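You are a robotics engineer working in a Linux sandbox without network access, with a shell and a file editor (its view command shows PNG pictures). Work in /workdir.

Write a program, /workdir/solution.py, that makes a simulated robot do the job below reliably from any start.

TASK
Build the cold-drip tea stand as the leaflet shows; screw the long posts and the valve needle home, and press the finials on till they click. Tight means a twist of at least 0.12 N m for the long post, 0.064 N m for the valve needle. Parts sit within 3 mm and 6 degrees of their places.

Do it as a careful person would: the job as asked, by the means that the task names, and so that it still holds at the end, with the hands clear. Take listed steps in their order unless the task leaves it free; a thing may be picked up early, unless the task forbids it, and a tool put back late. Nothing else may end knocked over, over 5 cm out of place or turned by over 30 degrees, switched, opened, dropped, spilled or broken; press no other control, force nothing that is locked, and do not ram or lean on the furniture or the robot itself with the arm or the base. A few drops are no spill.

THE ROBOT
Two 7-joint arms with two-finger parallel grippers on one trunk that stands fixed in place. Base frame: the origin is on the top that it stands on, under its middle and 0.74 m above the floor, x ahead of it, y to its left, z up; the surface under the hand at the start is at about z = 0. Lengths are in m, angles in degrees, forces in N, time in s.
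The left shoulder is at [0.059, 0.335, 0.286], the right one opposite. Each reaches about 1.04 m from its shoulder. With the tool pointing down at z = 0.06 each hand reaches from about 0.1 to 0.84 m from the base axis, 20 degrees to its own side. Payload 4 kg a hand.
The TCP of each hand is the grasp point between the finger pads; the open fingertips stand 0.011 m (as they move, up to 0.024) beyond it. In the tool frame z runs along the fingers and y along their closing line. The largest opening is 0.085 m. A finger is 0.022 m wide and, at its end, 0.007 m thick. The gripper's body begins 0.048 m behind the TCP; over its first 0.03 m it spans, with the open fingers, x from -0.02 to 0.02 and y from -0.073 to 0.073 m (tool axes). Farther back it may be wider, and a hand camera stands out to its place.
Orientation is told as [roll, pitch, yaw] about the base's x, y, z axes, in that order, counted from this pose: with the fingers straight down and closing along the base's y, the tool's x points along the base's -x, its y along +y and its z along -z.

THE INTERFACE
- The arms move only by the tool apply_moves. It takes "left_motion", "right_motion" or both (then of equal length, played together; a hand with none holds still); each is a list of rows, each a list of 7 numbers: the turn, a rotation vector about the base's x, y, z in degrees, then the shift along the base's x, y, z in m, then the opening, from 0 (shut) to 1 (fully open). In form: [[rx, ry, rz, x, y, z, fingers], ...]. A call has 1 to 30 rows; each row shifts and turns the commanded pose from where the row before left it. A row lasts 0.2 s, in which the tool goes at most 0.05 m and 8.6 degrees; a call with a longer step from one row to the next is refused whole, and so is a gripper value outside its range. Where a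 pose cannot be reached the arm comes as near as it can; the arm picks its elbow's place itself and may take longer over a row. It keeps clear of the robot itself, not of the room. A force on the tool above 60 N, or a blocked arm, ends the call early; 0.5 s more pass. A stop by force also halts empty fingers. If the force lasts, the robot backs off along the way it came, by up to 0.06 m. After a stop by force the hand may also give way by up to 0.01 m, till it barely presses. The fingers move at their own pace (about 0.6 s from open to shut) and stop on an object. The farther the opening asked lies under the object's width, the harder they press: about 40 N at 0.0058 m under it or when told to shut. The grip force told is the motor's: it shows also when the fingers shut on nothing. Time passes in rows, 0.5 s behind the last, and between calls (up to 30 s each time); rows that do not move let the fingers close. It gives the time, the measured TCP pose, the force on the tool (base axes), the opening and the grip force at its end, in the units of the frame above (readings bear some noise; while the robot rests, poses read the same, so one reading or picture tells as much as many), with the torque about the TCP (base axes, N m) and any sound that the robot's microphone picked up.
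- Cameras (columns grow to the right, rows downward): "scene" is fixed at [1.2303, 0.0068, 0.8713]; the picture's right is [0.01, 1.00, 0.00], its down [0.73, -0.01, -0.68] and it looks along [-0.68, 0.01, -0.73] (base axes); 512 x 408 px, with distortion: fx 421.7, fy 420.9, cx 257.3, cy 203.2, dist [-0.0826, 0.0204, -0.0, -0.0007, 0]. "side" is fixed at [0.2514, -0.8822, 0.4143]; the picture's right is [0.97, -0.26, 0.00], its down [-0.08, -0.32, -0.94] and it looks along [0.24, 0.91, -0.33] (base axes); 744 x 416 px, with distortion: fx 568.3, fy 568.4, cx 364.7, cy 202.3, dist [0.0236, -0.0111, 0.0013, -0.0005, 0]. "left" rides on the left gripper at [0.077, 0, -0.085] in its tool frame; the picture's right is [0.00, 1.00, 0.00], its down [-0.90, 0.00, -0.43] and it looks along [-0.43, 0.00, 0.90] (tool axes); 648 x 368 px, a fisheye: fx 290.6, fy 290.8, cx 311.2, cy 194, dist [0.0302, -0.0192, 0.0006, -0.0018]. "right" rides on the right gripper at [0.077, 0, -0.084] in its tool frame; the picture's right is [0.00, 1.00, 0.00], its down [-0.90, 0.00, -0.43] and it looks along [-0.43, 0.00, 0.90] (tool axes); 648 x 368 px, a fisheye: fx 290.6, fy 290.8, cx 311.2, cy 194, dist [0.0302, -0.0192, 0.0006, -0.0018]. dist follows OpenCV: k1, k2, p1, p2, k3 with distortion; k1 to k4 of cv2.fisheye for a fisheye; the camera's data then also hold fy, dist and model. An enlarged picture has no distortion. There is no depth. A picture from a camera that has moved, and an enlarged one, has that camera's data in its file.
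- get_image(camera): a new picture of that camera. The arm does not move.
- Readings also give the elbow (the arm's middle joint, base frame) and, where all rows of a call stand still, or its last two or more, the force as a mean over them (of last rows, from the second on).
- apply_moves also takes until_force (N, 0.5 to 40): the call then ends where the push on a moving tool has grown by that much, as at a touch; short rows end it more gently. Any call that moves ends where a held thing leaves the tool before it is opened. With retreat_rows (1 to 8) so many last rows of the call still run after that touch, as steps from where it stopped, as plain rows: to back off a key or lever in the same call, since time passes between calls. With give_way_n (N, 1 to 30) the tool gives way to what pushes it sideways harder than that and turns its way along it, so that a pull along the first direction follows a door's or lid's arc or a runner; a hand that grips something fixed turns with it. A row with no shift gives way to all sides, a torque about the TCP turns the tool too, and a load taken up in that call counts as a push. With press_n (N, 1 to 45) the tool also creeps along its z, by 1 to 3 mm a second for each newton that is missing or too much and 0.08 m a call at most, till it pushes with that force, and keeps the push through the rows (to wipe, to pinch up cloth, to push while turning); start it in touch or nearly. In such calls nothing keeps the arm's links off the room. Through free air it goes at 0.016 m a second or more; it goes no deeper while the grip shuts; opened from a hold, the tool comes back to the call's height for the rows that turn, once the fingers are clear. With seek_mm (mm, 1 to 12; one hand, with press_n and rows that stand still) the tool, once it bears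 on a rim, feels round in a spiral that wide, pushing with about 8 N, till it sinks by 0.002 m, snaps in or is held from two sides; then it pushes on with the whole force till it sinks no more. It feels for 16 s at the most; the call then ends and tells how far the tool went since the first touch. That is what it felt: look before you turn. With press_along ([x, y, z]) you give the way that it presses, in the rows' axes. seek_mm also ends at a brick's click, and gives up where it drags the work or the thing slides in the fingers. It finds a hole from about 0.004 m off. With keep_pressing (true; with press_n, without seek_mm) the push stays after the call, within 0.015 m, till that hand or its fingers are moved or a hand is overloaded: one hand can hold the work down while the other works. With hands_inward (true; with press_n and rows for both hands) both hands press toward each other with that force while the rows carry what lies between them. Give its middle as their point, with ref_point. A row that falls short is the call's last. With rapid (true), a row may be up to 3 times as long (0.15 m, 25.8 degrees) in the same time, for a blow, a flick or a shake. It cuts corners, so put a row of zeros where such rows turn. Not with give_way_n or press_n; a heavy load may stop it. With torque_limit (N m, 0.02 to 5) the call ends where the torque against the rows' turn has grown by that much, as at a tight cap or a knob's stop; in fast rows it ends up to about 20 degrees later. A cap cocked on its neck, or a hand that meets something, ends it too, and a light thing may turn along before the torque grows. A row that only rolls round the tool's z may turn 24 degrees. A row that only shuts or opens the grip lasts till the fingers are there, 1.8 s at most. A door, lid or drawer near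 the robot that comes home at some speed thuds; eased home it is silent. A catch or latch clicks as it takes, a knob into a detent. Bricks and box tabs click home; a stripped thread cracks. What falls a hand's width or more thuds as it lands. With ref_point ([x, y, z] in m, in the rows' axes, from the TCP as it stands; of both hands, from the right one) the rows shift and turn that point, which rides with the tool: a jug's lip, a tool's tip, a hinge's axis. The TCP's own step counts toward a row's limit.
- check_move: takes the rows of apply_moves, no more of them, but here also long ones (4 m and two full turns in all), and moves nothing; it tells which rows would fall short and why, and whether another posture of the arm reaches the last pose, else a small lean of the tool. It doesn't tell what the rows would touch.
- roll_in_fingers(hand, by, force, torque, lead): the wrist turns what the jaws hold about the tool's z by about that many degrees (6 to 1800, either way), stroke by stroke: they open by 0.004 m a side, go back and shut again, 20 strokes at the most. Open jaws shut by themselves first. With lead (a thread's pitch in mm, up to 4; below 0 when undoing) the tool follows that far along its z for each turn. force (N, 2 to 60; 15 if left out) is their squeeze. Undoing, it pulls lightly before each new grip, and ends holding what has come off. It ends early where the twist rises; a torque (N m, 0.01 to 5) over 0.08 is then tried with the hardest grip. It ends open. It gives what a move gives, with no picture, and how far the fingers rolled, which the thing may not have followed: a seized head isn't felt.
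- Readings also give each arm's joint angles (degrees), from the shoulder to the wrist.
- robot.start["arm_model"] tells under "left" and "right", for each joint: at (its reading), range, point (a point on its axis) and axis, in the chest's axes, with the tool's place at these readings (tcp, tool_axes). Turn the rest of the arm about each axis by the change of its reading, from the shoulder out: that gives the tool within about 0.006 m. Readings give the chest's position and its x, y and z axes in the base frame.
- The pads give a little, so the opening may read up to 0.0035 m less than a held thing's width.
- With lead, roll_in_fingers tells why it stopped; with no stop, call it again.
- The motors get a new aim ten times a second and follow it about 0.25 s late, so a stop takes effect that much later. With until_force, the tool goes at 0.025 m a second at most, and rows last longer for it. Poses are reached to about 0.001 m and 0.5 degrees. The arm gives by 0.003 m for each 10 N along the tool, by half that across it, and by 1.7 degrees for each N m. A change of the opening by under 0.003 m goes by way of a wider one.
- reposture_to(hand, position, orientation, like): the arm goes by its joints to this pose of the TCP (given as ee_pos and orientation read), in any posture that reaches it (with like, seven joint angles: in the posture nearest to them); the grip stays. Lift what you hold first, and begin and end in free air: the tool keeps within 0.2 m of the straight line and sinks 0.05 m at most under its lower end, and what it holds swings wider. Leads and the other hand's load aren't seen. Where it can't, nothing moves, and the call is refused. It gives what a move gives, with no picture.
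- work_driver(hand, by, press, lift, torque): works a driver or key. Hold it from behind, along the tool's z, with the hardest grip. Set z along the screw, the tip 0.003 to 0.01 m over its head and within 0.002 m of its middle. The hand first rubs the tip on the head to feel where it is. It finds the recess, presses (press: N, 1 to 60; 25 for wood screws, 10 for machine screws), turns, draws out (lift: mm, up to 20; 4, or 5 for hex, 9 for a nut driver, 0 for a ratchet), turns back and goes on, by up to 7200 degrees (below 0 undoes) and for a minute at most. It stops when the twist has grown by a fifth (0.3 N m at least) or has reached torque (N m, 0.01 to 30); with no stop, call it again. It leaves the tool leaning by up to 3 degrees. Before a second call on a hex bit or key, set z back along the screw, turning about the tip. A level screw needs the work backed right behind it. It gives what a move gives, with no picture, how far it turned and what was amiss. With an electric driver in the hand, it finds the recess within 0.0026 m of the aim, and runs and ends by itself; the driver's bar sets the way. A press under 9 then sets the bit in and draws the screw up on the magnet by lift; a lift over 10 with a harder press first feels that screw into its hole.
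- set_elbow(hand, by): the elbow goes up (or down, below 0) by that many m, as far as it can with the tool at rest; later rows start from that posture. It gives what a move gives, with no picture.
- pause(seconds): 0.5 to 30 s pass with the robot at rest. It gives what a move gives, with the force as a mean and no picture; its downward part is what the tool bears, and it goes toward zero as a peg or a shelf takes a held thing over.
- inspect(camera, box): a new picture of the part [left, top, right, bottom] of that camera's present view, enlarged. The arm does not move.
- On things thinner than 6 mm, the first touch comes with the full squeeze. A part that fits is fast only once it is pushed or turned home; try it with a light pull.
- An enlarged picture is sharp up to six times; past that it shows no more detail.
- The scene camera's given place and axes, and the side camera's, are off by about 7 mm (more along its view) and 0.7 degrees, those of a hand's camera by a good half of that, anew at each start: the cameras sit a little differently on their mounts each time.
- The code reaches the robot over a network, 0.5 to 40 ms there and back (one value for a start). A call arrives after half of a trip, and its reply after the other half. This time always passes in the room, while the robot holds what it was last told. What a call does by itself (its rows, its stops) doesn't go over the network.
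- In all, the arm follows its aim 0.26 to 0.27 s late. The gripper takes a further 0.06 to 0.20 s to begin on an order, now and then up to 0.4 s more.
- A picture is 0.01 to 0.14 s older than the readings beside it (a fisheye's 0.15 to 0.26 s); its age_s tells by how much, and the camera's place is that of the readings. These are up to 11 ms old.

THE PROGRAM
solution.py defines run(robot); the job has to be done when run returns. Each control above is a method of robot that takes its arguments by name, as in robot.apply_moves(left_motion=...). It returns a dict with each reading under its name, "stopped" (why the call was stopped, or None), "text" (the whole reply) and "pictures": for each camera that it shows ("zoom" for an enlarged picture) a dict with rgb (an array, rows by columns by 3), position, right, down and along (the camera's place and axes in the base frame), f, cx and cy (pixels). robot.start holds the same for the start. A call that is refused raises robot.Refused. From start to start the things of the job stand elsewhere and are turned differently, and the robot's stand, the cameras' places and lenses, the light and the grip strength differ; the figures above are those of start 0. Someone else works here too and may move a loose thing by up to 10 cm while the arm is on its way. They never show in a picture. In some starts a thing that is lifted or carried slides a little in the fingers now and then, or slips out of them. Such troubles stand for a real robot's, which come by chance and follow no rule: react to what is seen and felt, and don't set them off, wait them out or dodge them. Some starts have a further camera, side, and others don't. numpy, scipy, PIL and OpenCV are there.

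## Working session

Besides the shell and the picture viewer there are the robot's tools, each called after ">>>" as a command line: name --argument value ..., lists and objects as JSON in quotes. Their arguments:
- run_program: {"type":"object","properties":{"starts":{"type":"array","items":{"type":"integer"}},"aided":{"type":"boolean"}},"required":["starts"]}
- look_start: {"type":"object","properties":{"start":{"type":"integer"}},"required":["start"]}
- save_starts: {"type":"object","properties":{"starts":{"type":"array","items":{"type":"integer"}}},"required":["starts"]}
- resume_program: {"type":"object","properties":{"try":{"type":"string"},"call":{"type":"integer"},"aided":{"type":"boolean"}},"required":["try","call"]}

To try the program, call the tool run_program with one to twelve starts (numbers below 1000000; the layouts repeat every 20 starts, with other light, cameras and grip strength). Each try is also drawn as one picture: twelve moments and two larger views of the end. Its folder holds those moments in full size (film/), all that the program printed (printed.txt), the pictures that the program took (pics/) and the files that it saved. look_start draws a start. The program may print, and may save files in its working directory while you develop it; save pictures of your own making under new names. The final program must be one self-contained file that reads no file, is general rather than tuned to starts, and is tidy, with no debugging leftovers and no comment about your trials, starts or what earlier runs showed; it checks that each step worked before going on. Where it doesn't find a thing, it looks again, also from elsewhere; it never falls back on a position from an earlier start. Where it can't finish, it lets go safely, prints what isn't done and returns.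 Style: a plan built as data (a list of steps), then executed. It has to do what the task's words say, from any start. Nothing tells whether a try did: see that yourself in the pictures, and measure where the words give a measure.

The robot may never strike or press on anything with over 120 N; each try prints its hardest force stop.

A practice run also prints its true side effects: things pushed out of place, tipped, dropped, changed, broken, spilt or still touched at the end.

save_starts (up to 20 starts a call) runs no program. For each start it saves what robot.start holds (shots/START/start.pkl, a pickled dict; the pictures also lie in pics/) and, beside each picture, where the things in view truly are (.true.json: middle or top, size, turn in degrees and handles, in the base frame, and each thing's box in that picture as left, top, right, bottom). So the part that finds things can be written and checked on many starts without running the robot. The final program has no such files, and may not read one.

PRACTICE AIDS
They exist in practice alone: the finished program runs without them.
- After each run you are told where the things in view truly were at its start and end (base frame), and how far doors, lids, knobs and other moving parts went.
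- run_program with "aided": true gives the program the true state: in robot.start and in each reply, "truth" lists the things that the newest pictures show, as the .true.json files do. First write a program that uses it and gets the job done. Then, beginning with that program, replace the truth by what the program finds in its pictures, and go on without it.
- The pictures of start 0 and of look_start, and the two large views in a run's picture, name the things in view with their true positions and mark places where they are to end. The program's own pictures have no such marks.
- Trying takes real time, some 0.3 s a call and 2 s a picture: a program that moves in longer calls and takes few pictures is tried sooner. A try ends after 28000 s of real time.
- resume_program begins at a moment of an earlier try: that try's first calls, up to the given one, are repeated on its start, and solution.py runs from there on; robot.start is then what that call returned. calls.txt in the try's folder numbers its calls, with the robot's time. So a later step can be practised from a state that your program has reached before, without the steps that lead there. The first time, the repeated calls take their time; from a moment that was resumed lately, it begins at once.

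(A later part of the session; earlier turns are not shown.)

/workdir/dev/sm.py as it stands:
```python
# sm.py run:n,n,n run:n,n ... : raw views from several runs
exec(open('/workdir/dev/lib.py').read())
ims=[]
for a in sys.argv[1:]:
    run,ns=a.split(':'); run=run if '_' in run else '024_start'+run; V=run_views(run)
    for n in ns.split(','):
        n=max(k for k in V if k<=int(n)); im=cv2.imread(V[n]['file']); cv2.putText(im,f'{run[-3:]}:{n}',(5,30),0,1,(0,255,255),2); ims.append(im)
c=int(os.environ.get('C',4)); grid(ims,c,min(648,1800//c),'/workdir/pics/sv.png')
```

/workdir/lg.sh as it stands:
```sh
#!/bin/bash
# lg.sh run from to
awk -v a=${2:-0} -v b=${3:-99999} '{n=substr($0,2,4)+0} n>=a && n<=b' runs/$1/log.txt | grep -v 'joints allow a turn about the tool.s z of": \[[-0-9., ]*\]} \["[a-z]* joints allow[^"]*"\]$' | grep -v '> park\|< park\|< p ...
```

View /workdir/pics/sv.png

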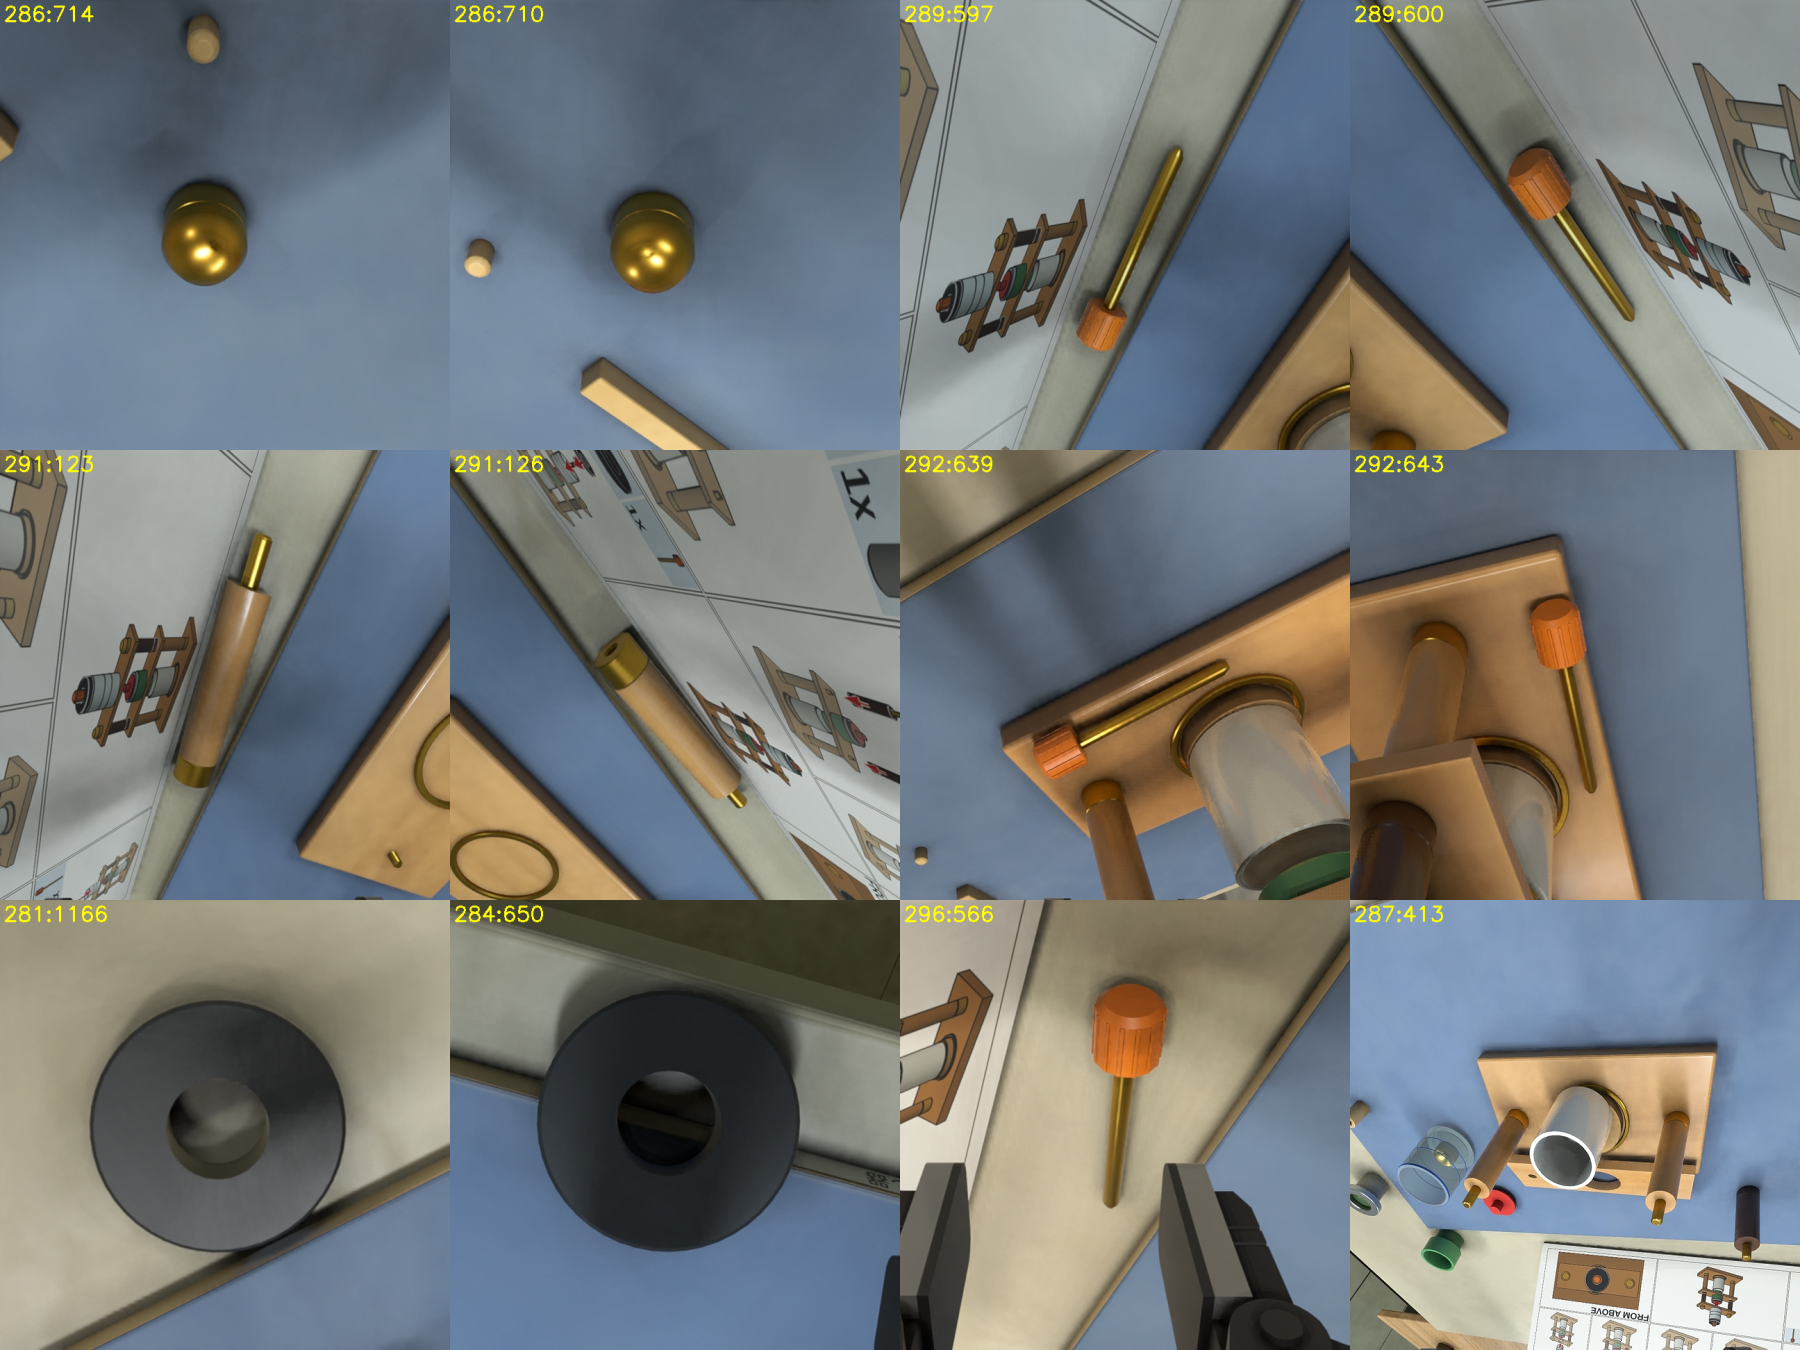

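```bash
cd /workdir; W=175 ./lg.sh 025_start283 139 475 | grep "SAY\|found\|truth long\|long post(\|> study\|take_stock\|DROPPED" | grep -v choose_grasp | head -50; echo; W=200 ./lg.sh 025_start281 985 1045 | grep -v "fit trial\|fit <gen\|look\|   [a-z ]*([0-9-]*\.[0-9],.*tilt[0-9]*$" | head -50
```

```text
[ 139 280.4] DROPPED long post 0.24 (230.7,-111.9,242.7 z=(-0.001,-0.001,-1.000) h47.0)
[ 139 280.4] SAY long post: it was let fall
[ 139 280.4] > take_stock 
[ 201 349.6] > study beaker(482.1,-78.6,10.0 h-0.1)s0.33
[ 211 386.3] found beaker(480.3,-79.9,10.0 h0.7)s0.65 tilt0
[ 211 386.3] < take_stock = None cpu29.1
[ 211 386.3] long post(201.3,-131.8,10.0 h-0.4)s0.00 tilt0
[ 222 402.9] > study long post(341.6,-17.2,30.0 z=(0.031,0.010,0.999) h36.0)s1.00 stand(403.6,27.5,10.0 h36.0)s1.00 [[0.330,0,30],[0.330,90,30],[0.330,180,30],[0.330,-90,30]]
[ 235 421.9] found long post(341.6,-17.2,30.0 z=(0.031,0.010,0.999) h36.0)s0.00 tilt2
[ 235 421.9] SAY long post: it does not sit in its place
[ 235 421.9] > take_stock 
[ 296 504.2] > study beaker(479.6,-80.3,10.0 h0.2)s0.35
[ 305 538.7] found beaker(480.4,-79.2,10.0 h-0.5)s0.61 tilt0
[ 305 538.7] > study dripper(820.4,285.2,0.0 h-0.3)s0.35
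[ 315 555.1] found dripper(809.1,276.5,5.1 z=(0.187,0.175,0.967) h-0.6)s0.65 tilt15
[ 315 555.1] < take_stock = None cpu35.1
[ 315 555.1] long post(341.6,-17.2,30.0 z=(0.031,0.010,0.999) h36.0)s0.00 tilt2
[ 325 572.4] > study long post(343.6,-17.2,30.6 z=(-0.015,-0.008,1.000) h36.2)s1.00 stand(403.9,26.8,10.0 h36.2)s1.00 [[0.330,0,30],[0.330,90,30],[0.330,180,30],[0.330,-90,30]
[ 337 585.8] found long post(343.6,-17.2,30.6 z=(-0.015,-0.008,1.000) h36.2)s0.00 tilt1
[ 337 585.8] SAY long post: it does not sit in its place
[ 337 585.8] > take_stock 
[ 398 668.6] > study dripper(819.2,284.3,0.0 h0.1)s0.37
[ 408 716.7] found dripper(808.6,274.9,5.1 z=(0.191,0.174,0.966) h-9.9)s0.61 tilt15
[ 408 716.7] < take_stock = None cpu38.4
[ 408 716.7] long post(343.6,-17.2,30.6 z=(-0.015,-0.008,1.000) h36.2)s0.00 tilt1
[ 419 736.2] > study long post(342.5,-17.3,30.0 z=(0.019,0.022,1.000) h36.2)s1.00 stand(403.9,27.3,10.0 h36.2)s1.00 [[0.330,0,30],[0.330,90,30],[0.330,180,30],[0.330,-90,30]]
[ 432 755.1] found long post(342.5,-17.3,30.0 z=(0.019,0.022,1.000) h36.2)s0.00 tilt2
[ 432 755.1] SAY long post: it does not sit in its place
[ 432 755.1] > take_stock 
[ 453 789.5] > study long post(-26.1,-155.3,6.1 z=(0.448,-0.281,0.849) h-29.9)s0.25
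[ 461 827.9] found long post(-21.2,-145.4,16.5 z=(-0.021,-0.999,-0.043) h-1.5)s0.56 tilt92
[ 461 827.9] truth long post [-1.6 -0.7 -2.9] yaw 180.0 tilt 90 z [-0.003, 0.025]
[ 461 827.9] < take_stock = None cpu33.0
[ 461 827.9] long post(-21.2,-145.4,16.5 z=(-0.021,-0.999,-0.043) h-1.5)s0.56 tilt92
[ 461 827.9] > reposition long post(-21.2,-145.4,16.5 z=(-0.021,-0.999,-0.043) h-1.5)s0.56
[ 461 827.9] > pick left long post(-21.2,-145.4,16.5 z=(-0.021,-0.999,-0.043) h-1.5)s0.56 Grasp(t90 o32 held(-13.0,0.0,21.2 z=(1.000,0.000,-0.000) h180.0))
[ 466 869.0] < confirm left long post(-21.2,-145.4,16.5 z=(-0.021,-0.999,-0.043) h-1.5)s0.56 = True
[ 466 869.0] truth long post [-0.5 -0.6 -2.9] yaw 180.0 tilt 90 z [-0.003, 0.025]
[ 471 877.5] SAY long post: the fingers did not close on it
[ 471 877.5] > study long post(-23.3,-145.5,15.8 z=(-0.004,-1.000,-0.031) h-0.4)s0.56

[ 987 1718.4] apply R n6 d[170.6 -21.1 -22.3] -> [ 593.7 -198.3 334.6] [ -3.6 14. 179.6] w85.2 g0 F[ 0.3 -0.6 -0.2] Tz0.00 
[ 988 1718.4] > study needle(525.0,264.8,10.7 z=(-0.906,-0.423,-0.014) h30.4)s0.55
[ 990 1724.7] apply R n21 d[-163.4 423.8 -222.6] -> [429.4 225.2 110.8] [-12.2 8.2 178.6] w85.2 g0 F[-0.1 0.6 -0.2] Tz-0.05 
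[ 993 1727.7] apply R n12 d[ 23.2 -15.7 15.7] -> [452.6 211.4 128.3] [ 7.8 3.7 -112. ] w85.2 g0 F[-0.4 0.1 -0.5] Tz0.02 
[ 996 1732.1] apply R n19 d[17.8 34.6 9.5] -> [470.6 244.6 136.3] [ 0.1 -25.2 14.6] w85.2 g0 F[0. 0.5 0. ] Tz-0.02 
[ 997 1732.1] fit judge q0.82 d [ 1.8 -2.6 -5.1] rot [-1.7 5. -3.6]
[ 997 1732.1] fit judge q0.91 d [-0.2 0. -0.2] rot [-0.1 0.3 -0. ]
[ 997 1732.1] fit judge q0.91 d [ 0.3 -0.2 -0.6] rot [-0.3 0.6 -0.3]
[ 997 1732.1] fit judge q0.82 d [0.3 0.1 0.2] rot [ 0.1 -0.3 -0.2]
[ 997 1732.1] fit judge q0.68 d [-1.7 3.4 2.5] rot [ 1.4 -0.8 4. ]
[ 997 1732.1] fit judge q0.54 d [-0. 0.1 0.2] rot [ 0.1 -0.3 -0. ]
[ 997 1732.1] fit judge q0.86 d [0.1 0.1 0.5] rot [ 0.3 -0.5 0.2]
[ 997 1732.1] fit judge q0.81 d [-0.2 0.4 -0.1] rot [0. 0.2 0.2]
[ 997 1732.1] fit judge q0.62 d [-0.6 0.9 -2.9] rot [-0.1 -0.5 1.2]
[ 997 1732.1] fit judge q0.45 d [-0.2 -0.2 -0.2] rot [-0.1 0.2 0. ]
[ 997 1732.1] fit judge q0.85 d [ 0.4 0.2 -0.3] rot [-0.1 0.3 0.1]
[ 997 1732.1] fit judge q0.67 d [-0.3 -0.1 0. ] rot [ 0. -0.1 0. ]
[ 997 1732.1] fit judge q0.54 d [ 2.4 0.6 -2.7] rot [-0.9 1.6 -1.5]
[ 997 1732.1] fit judge q0.37 d [ 0.5 -0. -0.1] rot [ 0.1 0.2 -0.3]
[ 997 1732.1] fit judge q0.73 d [ 0.4 0.6 -0. ] rot [-0.1 -0.1 0.3]
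[ 997 1732.1] fit judge q0.69 d [-0.1 0.1 -0.1] rot [-0.2 0.1 0.2]
[ 997 1732.1] fit judge q0.44 d [ 2. -0.3 4. ] rot [ 0.9 -3. -0.6]
[ 997 1732.1] fit judge q0.53 d [-0.2 0.4 0.1] rot [ 0.4 -0. 0.3]
[ 997 1732.1] fit judge q0.55 d [ 0.2 -0.4 0.3] rot [-0. -0.5 -0.2]
[ 997 1732.1] fit judge q0.49 d [-0. -0.1 -0.1] rot [-0. 0. -0.]
[ 997 1732.1] fit judge q0.42 d [ 0.4 -0.5 0.5] rot [-1. -0.7 -0.3]
[ 997 1732.1] fit judge q0.43 d [ 1.3 -1.2 3. ] rot [-0. -2.6 -0.8]
[ 997 1732.1] fit judge q0.35 d [-1.3 3.4 -0.1] rot [1. 1.5 0.7]
[ 997 1732.1] fit judge q0.45 d [ 0.1 -0.4 0.4] rot [ 0.1 -0. 0.2]
[ 997 1732.1] fit judge q0.37 d [-1. 0.2 0. ] rot [ 1.5 0. -0.2]
[ 997 1732.1] fit judge q0.31 d [ 0.6 -0.7 -1.2] rot [-1. 0. -0.1]
[ 997 1732.1] fit judge q0.30 d [ 0.2 -0. -0. ] rot [ 0.3 -0.1 0. ]
[ 997 1732.1] fit judge q0.57 d [ 0.4 0.2 -0. ] rot [-0.1 0. -0. ]
[ 997 1732.1] fit judge q0.32 d [ 0.2 -0.2 0. ] rot [-0.3 0.1 -0. ]
[ 997 1732.1] fit judge q0.40 d [ 0.3 -5.6 2.4] rot [ 5.3 -0.3 -1.8]
[ 997 1732.1] fit judge q0.38 d [-0.1 -0.2 0.1] rot [ 0.2 -0.1 -0. ]
[ 997 1732.1] fit judge q0.42 d [ 0.2 -0.4 0. ] rot [ 0.2 0.1 -0.1]
[ 997 1732.1] fit judge q0.50 d [-0. -0.3 0.1] rot [ 0.2 -0.1 -0. ]
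[ 997 1732.1] fit judge q0.47 d [-1.3 -0.1 -1.6] rot [ 0.4 -0.6 -0.4]
[ 997 1732.1] fit judge q0.23 d [-0.1 -0.2 0. ] rot [-0.1 -0.1 0.2]
[ 997 1732.1] fit judge q0.72 d [-0.2 0.1 -0.1] rot [-0.1 0.2 -0.1]
[ 997 1732.1] fit judge q0.59 d [0.2 0.1 0.1] rot [ 0.1 -0. -0.2]
[ 997 1732.1] fit judge q0.25 d [ 1.3 -0.7 -1. ] rot [-0.7 -1.1 -0.3]
[ 997 1732.1] fit judge q0.26 d [ 0.4 -0.1 -1.4] rot [-0.3 -2. 0.4]
[ 997 1732.1] fit judge q0.44 d [-0.9 3.7 -2. ] rot [-4.2 0.8 0.8]
[ 997 1732.1] fit judge q0.40 d [ 0.1 -0.2 -0. ] rot [ 0.1 0.1 -0. ]
[ 997 1732.1] fit judge q0.47 d [-0.3 0.2 0. ] rot [ 0. -0.2 0. ]
[ 997 1732.1] fit judge q0.54 d [-0.2 0.1 -0. ] rot [-0.1 0. 0. ]
[ 997 1732.1] fit judge q0.27 d [2. 1.4 0.1] rot [-1. 1.2 -0.6]
[ 997 1732.1] fit judge q0.41 d [-0. 0.4 0. ] rot [-0.2 -0.1 -0.1]
```

```bash
cd /workdir; grep -n "" runs/025_start250/log.txt | awk -F'[][]' '{split($2,a," "); if (a[1]>=545 && a[1]<=640) print}' | grep "needle\|STOP\|g[1-9]\|fit confirm" | cut -c1-230 | head -40; grep -n "" runs/025_start281/log.txt | awk -F'[][]' '{split($2,a," "); if (a[1]>=1003 && a[1]<=1018) print}' | grep "apply\|extra" | cut -c1-200
```

```text
1238:[ 549  985.7]           found needle(483.5,213.7,10.2 z=(-0.987,-0.159,-0.012) h-84.3)s0.59 tilt91
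1240:[ 549  985.7]       needle(483.5,213.7,10.2 z=(-0.987,-0.159,-0.012) h-84.3)s0.59 tilt91
1243:[ 549  985.7]     < choose_grasp [needle(483.5,213.7,10.2 z=(-0.987,-0.159,-0.012) h-84.3)s0.59] [0] list24 0.080 = None cpu0.0
1244:[ 549  985.7]     < choose_grasp [needle(483.5,213.7,10.2 z=(-0.987,-0.159,-0.012) h-84.3)s0.59] list15 list24 0.080 = None cpu0.2
1245:[ 549  985.7]     > reposition needle(483.5,213.7,10.2 z=(-0.987,-0.159,-0.012) h-84.3)s0.59
1246:[ 549  985.7]       < choose_grasp [needle(483.5,213.7,10.2 z=(-0.987,-0.159,-0.012) h-84.3)s0.59] list10 list20 0.040 = None cpu1.8
1247:[ 549  985.7]       < choose_grasp [needle(483.5,213.7,10.2 z=(-0.987,-0.159,-0.012) h-84.3)s0.59] list10 list20 0.040 = None cpu1.4
1248:[ 549  985.7]       < choose_grasp [needle(483.5,213.7,10.2 z=(-0.987,-0.159,-0.012) h-84.3)s0.59] list10 list20 0.040 = [right,needle(483.5,213.7,10.2 z=(-0.987,-0.159,-0.012) h-84.3)s0.59,Grasp(t-90 o16 held(47.5,0.0,21.0 z
1249:[ 549  985.7]       > pick right needle(483.5,213.7,10.2 z=(-0.987,-0.159,-0.012) h-84.3)s0.59 Grasp(t-90 o16 held(47.5,0.0,21.0 z=(-1.000,0.000,-0.000) h180.0))
1252:[ 552 1017.2]           fit confirm q0.89 d [-0.5  0.1 -0.6] rot [-0.2  0.7  0.1]
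1253:[ 552 1017.2]         < confirm right needle(483.5,213.7,10.2 z=(-0.987,-0.159,-0.012) h-84.3)s0.59 = True cpu0.1
1256:[ 555 1022.1]         apply R n2 d[0. 0. 0.]  -> [434.6 205.8  30.5] [   0.4    0.  -170.4] w5.6 g26 F[0.2 0.9 1.2] Tz0.01 
1257:[ 556 1024.8]         apply R n11 d[ 0.  0. 65.]  -> [435.4 206.7  96. ] [   0.4    0.  -170.4] w5.6 g25 F[ 0.1  0.1 -0.4] Tz-0.03 
1260:[ 558 1029.6]           apply R n19 d[-105.  -289.2  -15.8]  -> [329.4 -83.   80. ] [  0.3   0.1 -89.7] w5.6 g25 F[ 0.2 -0.2 -1.3] Tz-0.01 
1268:[ 560 1032.0]         apply R n9 d[-0.2 40.2 -0.1] {'until_force': 4.0} -> [329.2 -43.1  78.9] [  0.4   0.1 -89.2] w5.6 g25 F[ 0.2  0.2 -0.7] Tz0.00 
1269:[ 561 1033.9]         apply R n7 d[  0.   0. -32.] {'until_force': 4.0} -> [329.7 -43.2  46.7] [  0.4   0.1 -89.2] w5.6 g25 F[ 0.4 -0.3  0.7] Tz-0.02 
1270:[ 562 1035.7]         apply R n11 d[  0.   0. -20.] {'until_force': np.float64(3.7)} -> [330.  -42.6  39.6] [  0.4   0.1 -89.2] w5.6 g25 F[-0.3  0.3  0. ] Tz-0.01 STOP stopped in row 6 (right hand): the force on the tool chan
1275:[ 564 1038.9]     > study needle(330.0,5.3,19.0 z=(-0.000,-1.000,0.000) h-175.1)s0.59
1283:[ 573 1047.5]           found needle(329.0,7.5,12.5 z=(0.011,-0.994,0.105) h-87.6)s0.68 tilt84
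1284:[ 573 1047.5]     < choose_grasp [needle(329.0,7.5,12.5 z=(0.011,-0.994,0.105) h-87.6)s0.68] [0] list24 0.080 = None cpu0.0
1285:[ 573 1047.5]     < choose_grasp [needle(329.0,7.5,12.5 z=(0.011,-0.994,0.105) h-87.6)s0.68] list15 list24 0.080 = [left,needle(329.0,7.5,12.5 z=(0.011,-0.994,0.105) h-87.6)s0.68,Grasp(t60 o36 held(-70.4,0.0,61.0 z=(0.866,0.0
1286:[ 573 1047.5]     > pick left needle(329.0,7.5,12.5 z=(0.011,-0.994,0.105) h-87.6)s0.68 Grasp(t60 o36 held(-70.4,0.0,61.0 z=(0.866,0.000,-0.500) h180.0))
1292:[ 580 1066.2]         fit confirm q0.92 d [-0.3 -0.5 -0.2] rot [-0.2  0.1  0.2]
1293:[ 580 1066.2]       < confirm left needle(329.0,7.5,12.5 z=(0.011,-0.994,0.105) h-87.6)s0.68 = True cpu0.1
1295:[ 582 1070.4]       apply L n9 d[  0.7  -0.2 -41. ] {'until_force': 4.0} -> [330.4 -82.5  44.4] [ -0.1 -24.1  90.9] w36.4 g0 F[-0.1 -0.5  1. ] Tz0.05 STOP stopped in row 9 (left hand): the force on the tool changed by as much
1312:[ 605 1096.5]         > study needle(344.3,8.6,18.5 z=(-0.179,-0.984,0.006) h-102.0)s0.32
1320:[ 614 1107.4]               found needle(329.5,8.1,12.8 z=(0.003,-0.995,0.100) h-91.6)s0.70 tilt84
1322:[ 614 1107.4]           needle(329.5,8.1,12.8 z=(0.003,-0.995,0.100) h-91.6)s0.70 tilt84
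1326:[ 614 1107.4]   SAY needle: the fingers met something
1328:[ 614 1107.4]     < choose_grasp [needle(329.5,8.1,12.8 z=(0.003,-0.995,0.100) h-91.6)s0.70] [0] list24 0.080 = None cpu0.0
1329:[ 614 1107.4]     < choose_grasp [needle(329.5,8.1,12.8 z=(0.003,-0.995,0.100) h-91.6)s0.70] list15 list24 0.080 = None cpu0.6
1330:[ 614 1107.4]     > reposition needle(329.5,8.1,12.8 z=(0.003,-0.995,0.100) h-91.6)s0.70
1331:[ 614 1107.4]       < choose_grasp [needle(329.5,8.1,12.8 z=(0.003,-0.995,0.100) h-91.6)s0.70] list10 list20 0.040 = [right,needle(329.5,8.1,12.8 z=(0.003,-0.995,0.100) h-91.6)s0.70,Grasp(t-90 o36 held(79.0,0.0,27.1 z=(-1.000
1332:[ 614 1107.4]       > pick right needle(329.5,8.1,12.8 z=(0.003,-0.995,0.100) h-91.6)s0.70 Grasp(t-90 o36 held(79.0,0.0,27.1 z=(-1.000,0.000,-0.000) h180.0))
1335:[ 617 1119.1]           fit confirm q0.91 d [ 0.1 -0.1 -0.7] rot [-0.9  0.1  0.3]
1336:[ 617 1119.1]         < confirm right needle(329.5,8.1,12.8 z=(0.003,-0.995,0.100) h-91.6)s0.70 = True cpu0.1
1339:[ 620 1124.3]         apply R n2 d[0. 0. 0.]  -> [330.2 -66.3  51.8] [  0.2  -6.7 -89.2] w0.0 g17 F[-0.2 -0.4  9.5] Tz0.01 
1345:[ 622 1127.4]   SAY needle: the fingers did not close on it
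1347:[ 622 1127.4]     > study needle(328.7,8.0,12.0 z=(0.009,-0.993,0.117) h-91.8)s0.70
1355:[ 631 1135.8]           found needle(335.6,8.0,12.5 z=(0.051,-0.994,0.098) h-86.1)s0.70 tilt84
2203:[1003 1753.5]       apply L n13 d[ -24.6 -232.4 -293.6]  -> [447.9 222.2  97.9] [ -15.1   13.5 -160.1] w36.2 g0 F[ 0.8 -0.6 -0.1] Tz0.00 
2207:[1005 1755.2]       apply L n5 d[ -0.2   0.1 -24.5] {'until_force': 4.0} -> [446.7 223.   72. ] [ -15.4   12.9 -160.1] w36.2 g0 F[-0.4 -0.4  1.3] Tz-0.01 
2208:[1006 1757.3]       apply L n8 d[  0.1  -0.6 -39.1] {'until_force': 4.0} -> [449.7 221.1  34. ] [ -15.5   13.  -160.1] w36.4 g0 F[-0.2  1.2  0. ] Tz0.01 
2209:[1007 1758.6]       apply L n2 d[0. 0. 0.]  -> [450.1 220.8  34.7] [ -15.1   12.9 -160.1] w16.0 g27 F[ 1.4 -0.9  1.9] Tz0.01 
2210:[1008 1761.4]       apply L n11 d[ 0.  0. 65.]  -> [447.8 220.7  99.1] [ -15.2   12.9 -160. ] w16.0 g26 F[-0.3  0.5  1.3] Tz0.01 
2214:[1010 1766.8]       apply L n23 d[  32.1 -181.2  287.6]  -> [482.   40.7 386.7] [   2.7  -70.3 -108.1] w16.0 g27 F[ 1.  -0.5 -0.7] Tz0.00 
2245:[1012 1770.9]     apply L n9 d[12.6 38.1  0. ] {'until_force': 4.0} -> [492.9  77.3 386. ] [   2.7  -70.2 -108. ] w16.0 g26 F[-0.2  1.  -1. ] Tz0.00 
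2246:[1013 1774.0]     apply L n13 d[ -1.2   1.6 -61.9] {'until_force': 4.0} -> [492.5  79.6 324.1] [   0.8  -70.  -106.3] w16.0 g27 F[-0.3 -0.4 -0.8] Tz-0.01 
2247:[1014 1775.7]     apply L n10 d[ -0.5  -0.4 -19. ] {'until_force': 4.0} -> [491.1  77.8 317.1] [   1.4  -70.2 -106.9] w16.0 g26 F[ 0.4 -0.4  0. ] Tz0.02 STOP stopped in row 6 (left hand): the for
2248:[1015 1777.2]     apply L n5 d[0. 0. 0.] {'press_n': 8} -> [492.1  78.4 315. ] [   1.1  -70.6 -106.8] w16.0 g27 F[ 0.6 -1.3  7. ] Tz0.02 
2249:[1016 1779.1]     apply L n5 d[0. 0. 0.] {'press_n': 10, 'seek_mm': 4} -> [492.4  78.2 309.1] [   0.3  -70.2 -105.9] w0.0 g17 F[0.5 1.1 0.7] Tz0.03 STOP stopped in row 5 (left hand): the held thi
2250:[1016 1779.1]         extra {'the left tool went since the first touch': [0.0004, 0.0004, -0.0057]} ['the left tool went since the first touch: [0.0004, 0.0004, -0.0057]']
2251:[1017 1780.4]     apply L n2 d[0. 0. 0.]  -> [492.4  78.3 309. ] [   0.3  -70.2 -106. ] w28.2 g0 F[-0.1  0.5 -0.5] Tz0.01 
2255:[1018 1782.8]     apply L n9 d[ 0.  0. 74.]  -> [493.2  79.2 384.3] [   0.4  -70.1 -106.1] w28.2 g0 F[-0.2  0.  -0.8] Tz-0.01 
```

```bash
cd /workdir; W=220 ./lg.sh 025_start250 578 584 | grep "apply"; W=220 ./lg.sh 025_start250 616 622 | grep "apply"; W=220 ./lg.sh 025_start250 631 660 | grep "apply\|pick\|SAY" | head -12;  python3 dev/sm.py 025_start250:567,570,573,580,617,631 025_start281:1011,1020
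```

```text
[ 579 1066.2] apply L n23 d[-141.7 -535.9 -287.1] -> [329. -83.7 106.5] [ 0. -24.1 90.9] w36.4 g0 F[-0.5 -0.1 0.2] Tz-0.02 
[ 581 1067.8] apply L n5 d[ -0. 0.6 -24.9] {'until_force': 4.0} -> [328.9 -80.7 81.5] [ 0. -24.1 90.9] w36.4 g0 F[-0.2 -1.2 0.5] Tz0.00 
[ 582 1070.4] apply L n9 d[ 0.7 -0.2 -41. ] {'until_force': 4.0} -> [330.4 -82.5 44.4] [ -0.1 -24.1 90.9] w36.4 g0 F[-0.1 -0.5 1. ] Tz0.05 STOP  9 (left hand)
[ 583 1072.5] apply L n8 d[ 0. 0. 65.] -> [329.1 -81.6 110.5] [ 0. -24. 90.9] w36.4 g0 F[0.6 0.8 0.3] Tz-0.02 
[ 616 1119.1] apply R n14 d[ 9.9 -35.1 -36.3] -> [330.8 -67.1 111.2] [ -0.2 -5.9 -89.8] w35.6 g0 F[-0.4 -0.4 -0.4] Tz-0.01 
[ 618 1120.7] apply R n5 d[ -0.3 0.4 -24.5] {'until_force': 4.0} -> [331.8 -66.5 87.2] [ -0.1 -6.4 -89.2] w35.6 g0 F[-0.8 0.8 0.3] Tz0.04 
[ 619 1122.8] apply R n8 d[ -1.4 -0.5 -39.4] {'until_force': 4.0} -> [329.6 -67.1 47.2] [ -0.1 -6.4 -89.2] w35.6 g0 F[ 0.1 -0.8 -0.1] Tz0.00 
[ 620 1124.3] apply R n2 d[0. 0. 0.] -> [330.2 -66.3 51.8] [ 0.2 -6.7 -89.2] w0.0 g17 F[-0.2 -0.4 9.5] Tz0.01 
[ 621 1125.3] apply R n2 d[0. 0. 3.7] -> [329.1 -67.4 50.7] [ -0.3 -6.8 -89.1] w35.8 g0 F[0.2 0.5 0.2] Tz-0.03 
[ 622 1127.4] apply R n8 d[ 0. 0. 62.4] -> [328.9 -67.2 113.4] [ -0.3 -6.8 -89.2] w35.8 g0 F[-0.1 -0.8 0.1] Tz0.00 
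[ 631 1135.8] > pick left needle(335.6,8.0,12.5 z=(0.051,-0.994,0.098) h-86.1)s0.70 Grasp(t60 o36 held(-70.4,0.0,61.0 z=(0.866,0.000,-0.500) h180.0))
[ 633 1144.2] apply R n30 d[ 107.5 -297. 180.8] -> [ 434.8 -349.6 330.2] [ -3. 5.9 -125.4] w35.8 g0 F[0.5 0.2 0. ] Tz0.01 
[ 634 1146.9] apply R n11 d[ 37.8 -104.3 63.5] -> [ 472. -453.8 394.6] [ 0.3 0. 162.6] w35.8 g0 F[ 0.1 -0.4 0.5] Tz0.03 
[ 637 1154.5] apply L n23 d[-131.5 -535.6 -287.7] -> [339.6 -83.3 103.7] [ 0. -24.5 93. ] w35.7 g0 F[ 0.4 -0.4 -0.3] Tz0.00 
[ 639 1156.1] apply L n5 d[ 0.1 0.6 -24.7] {'until_force': 4.0} -> [339.8 -81.1 80. ] [ -0.1 -24. 93.1] w35.7 g0 F[-0.1 -0.8 0.2] Tz0.00 
[ 640 1158.4] apply L n9 d[ 0.3 0.3 -40.4] {'until_force': 4.0} -> [339.6 -81.4 38.7] [ -0.1 -24. 93. ] w35.7 g0 F[ 0. -0.1 -0.1] Tz0.03 
[ 641 1159.7] apply L n2 d[0. 0. 0.] -> [344.9 -80.5 40.7] [ -0.8 -23.9 93.5] w17.3 g27 F[ 7.3 0.1 -0.9] Tz0.02 
[ 642 1162.1] apply L n9 d[ 0. 0. 65.] -> [339.8 -82. 104.2] [ -0.1 -24. 93. ] w17.3 g27 F[-0.5 -0.3 0. ] Tz-0.02 
[ 644 1166.8] apply L n20 d[156.7 192. 287.5] -> [496.6 110.7 390.5] [ 0. 60. 76.4] w17.3 g27 F[1.2 0.4 0.4] Tz0.01 
[ 647 1167.8] apply L n2 d[-0.2 0.2 5.9] -> [496.5 110.9 397.8] [-0.3 60.4 76.2] w17.3 g27 F[-0.2 -0.1 -0.5] Tz-0.03 
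[ 649 1171.6] apply L n8 d[ -8.5 -38.1 -0.1] {'until_force': 4.0} -> [486.8 72.6 398.6] [-0.3 60.4 76.1] w17.3 g27 F[ 0.7 0.5 -0.1] Tz-0.02 
[ 650 1174.7] apply L n13 d[ 1.5 0.9 -63. ] {'until_force': 4.0} -> [487.8 73.6 335.9] [ 0.7 60.6 77. ] w17.3 g26 F[0.2 0. 0.1] Tz0.03 
```

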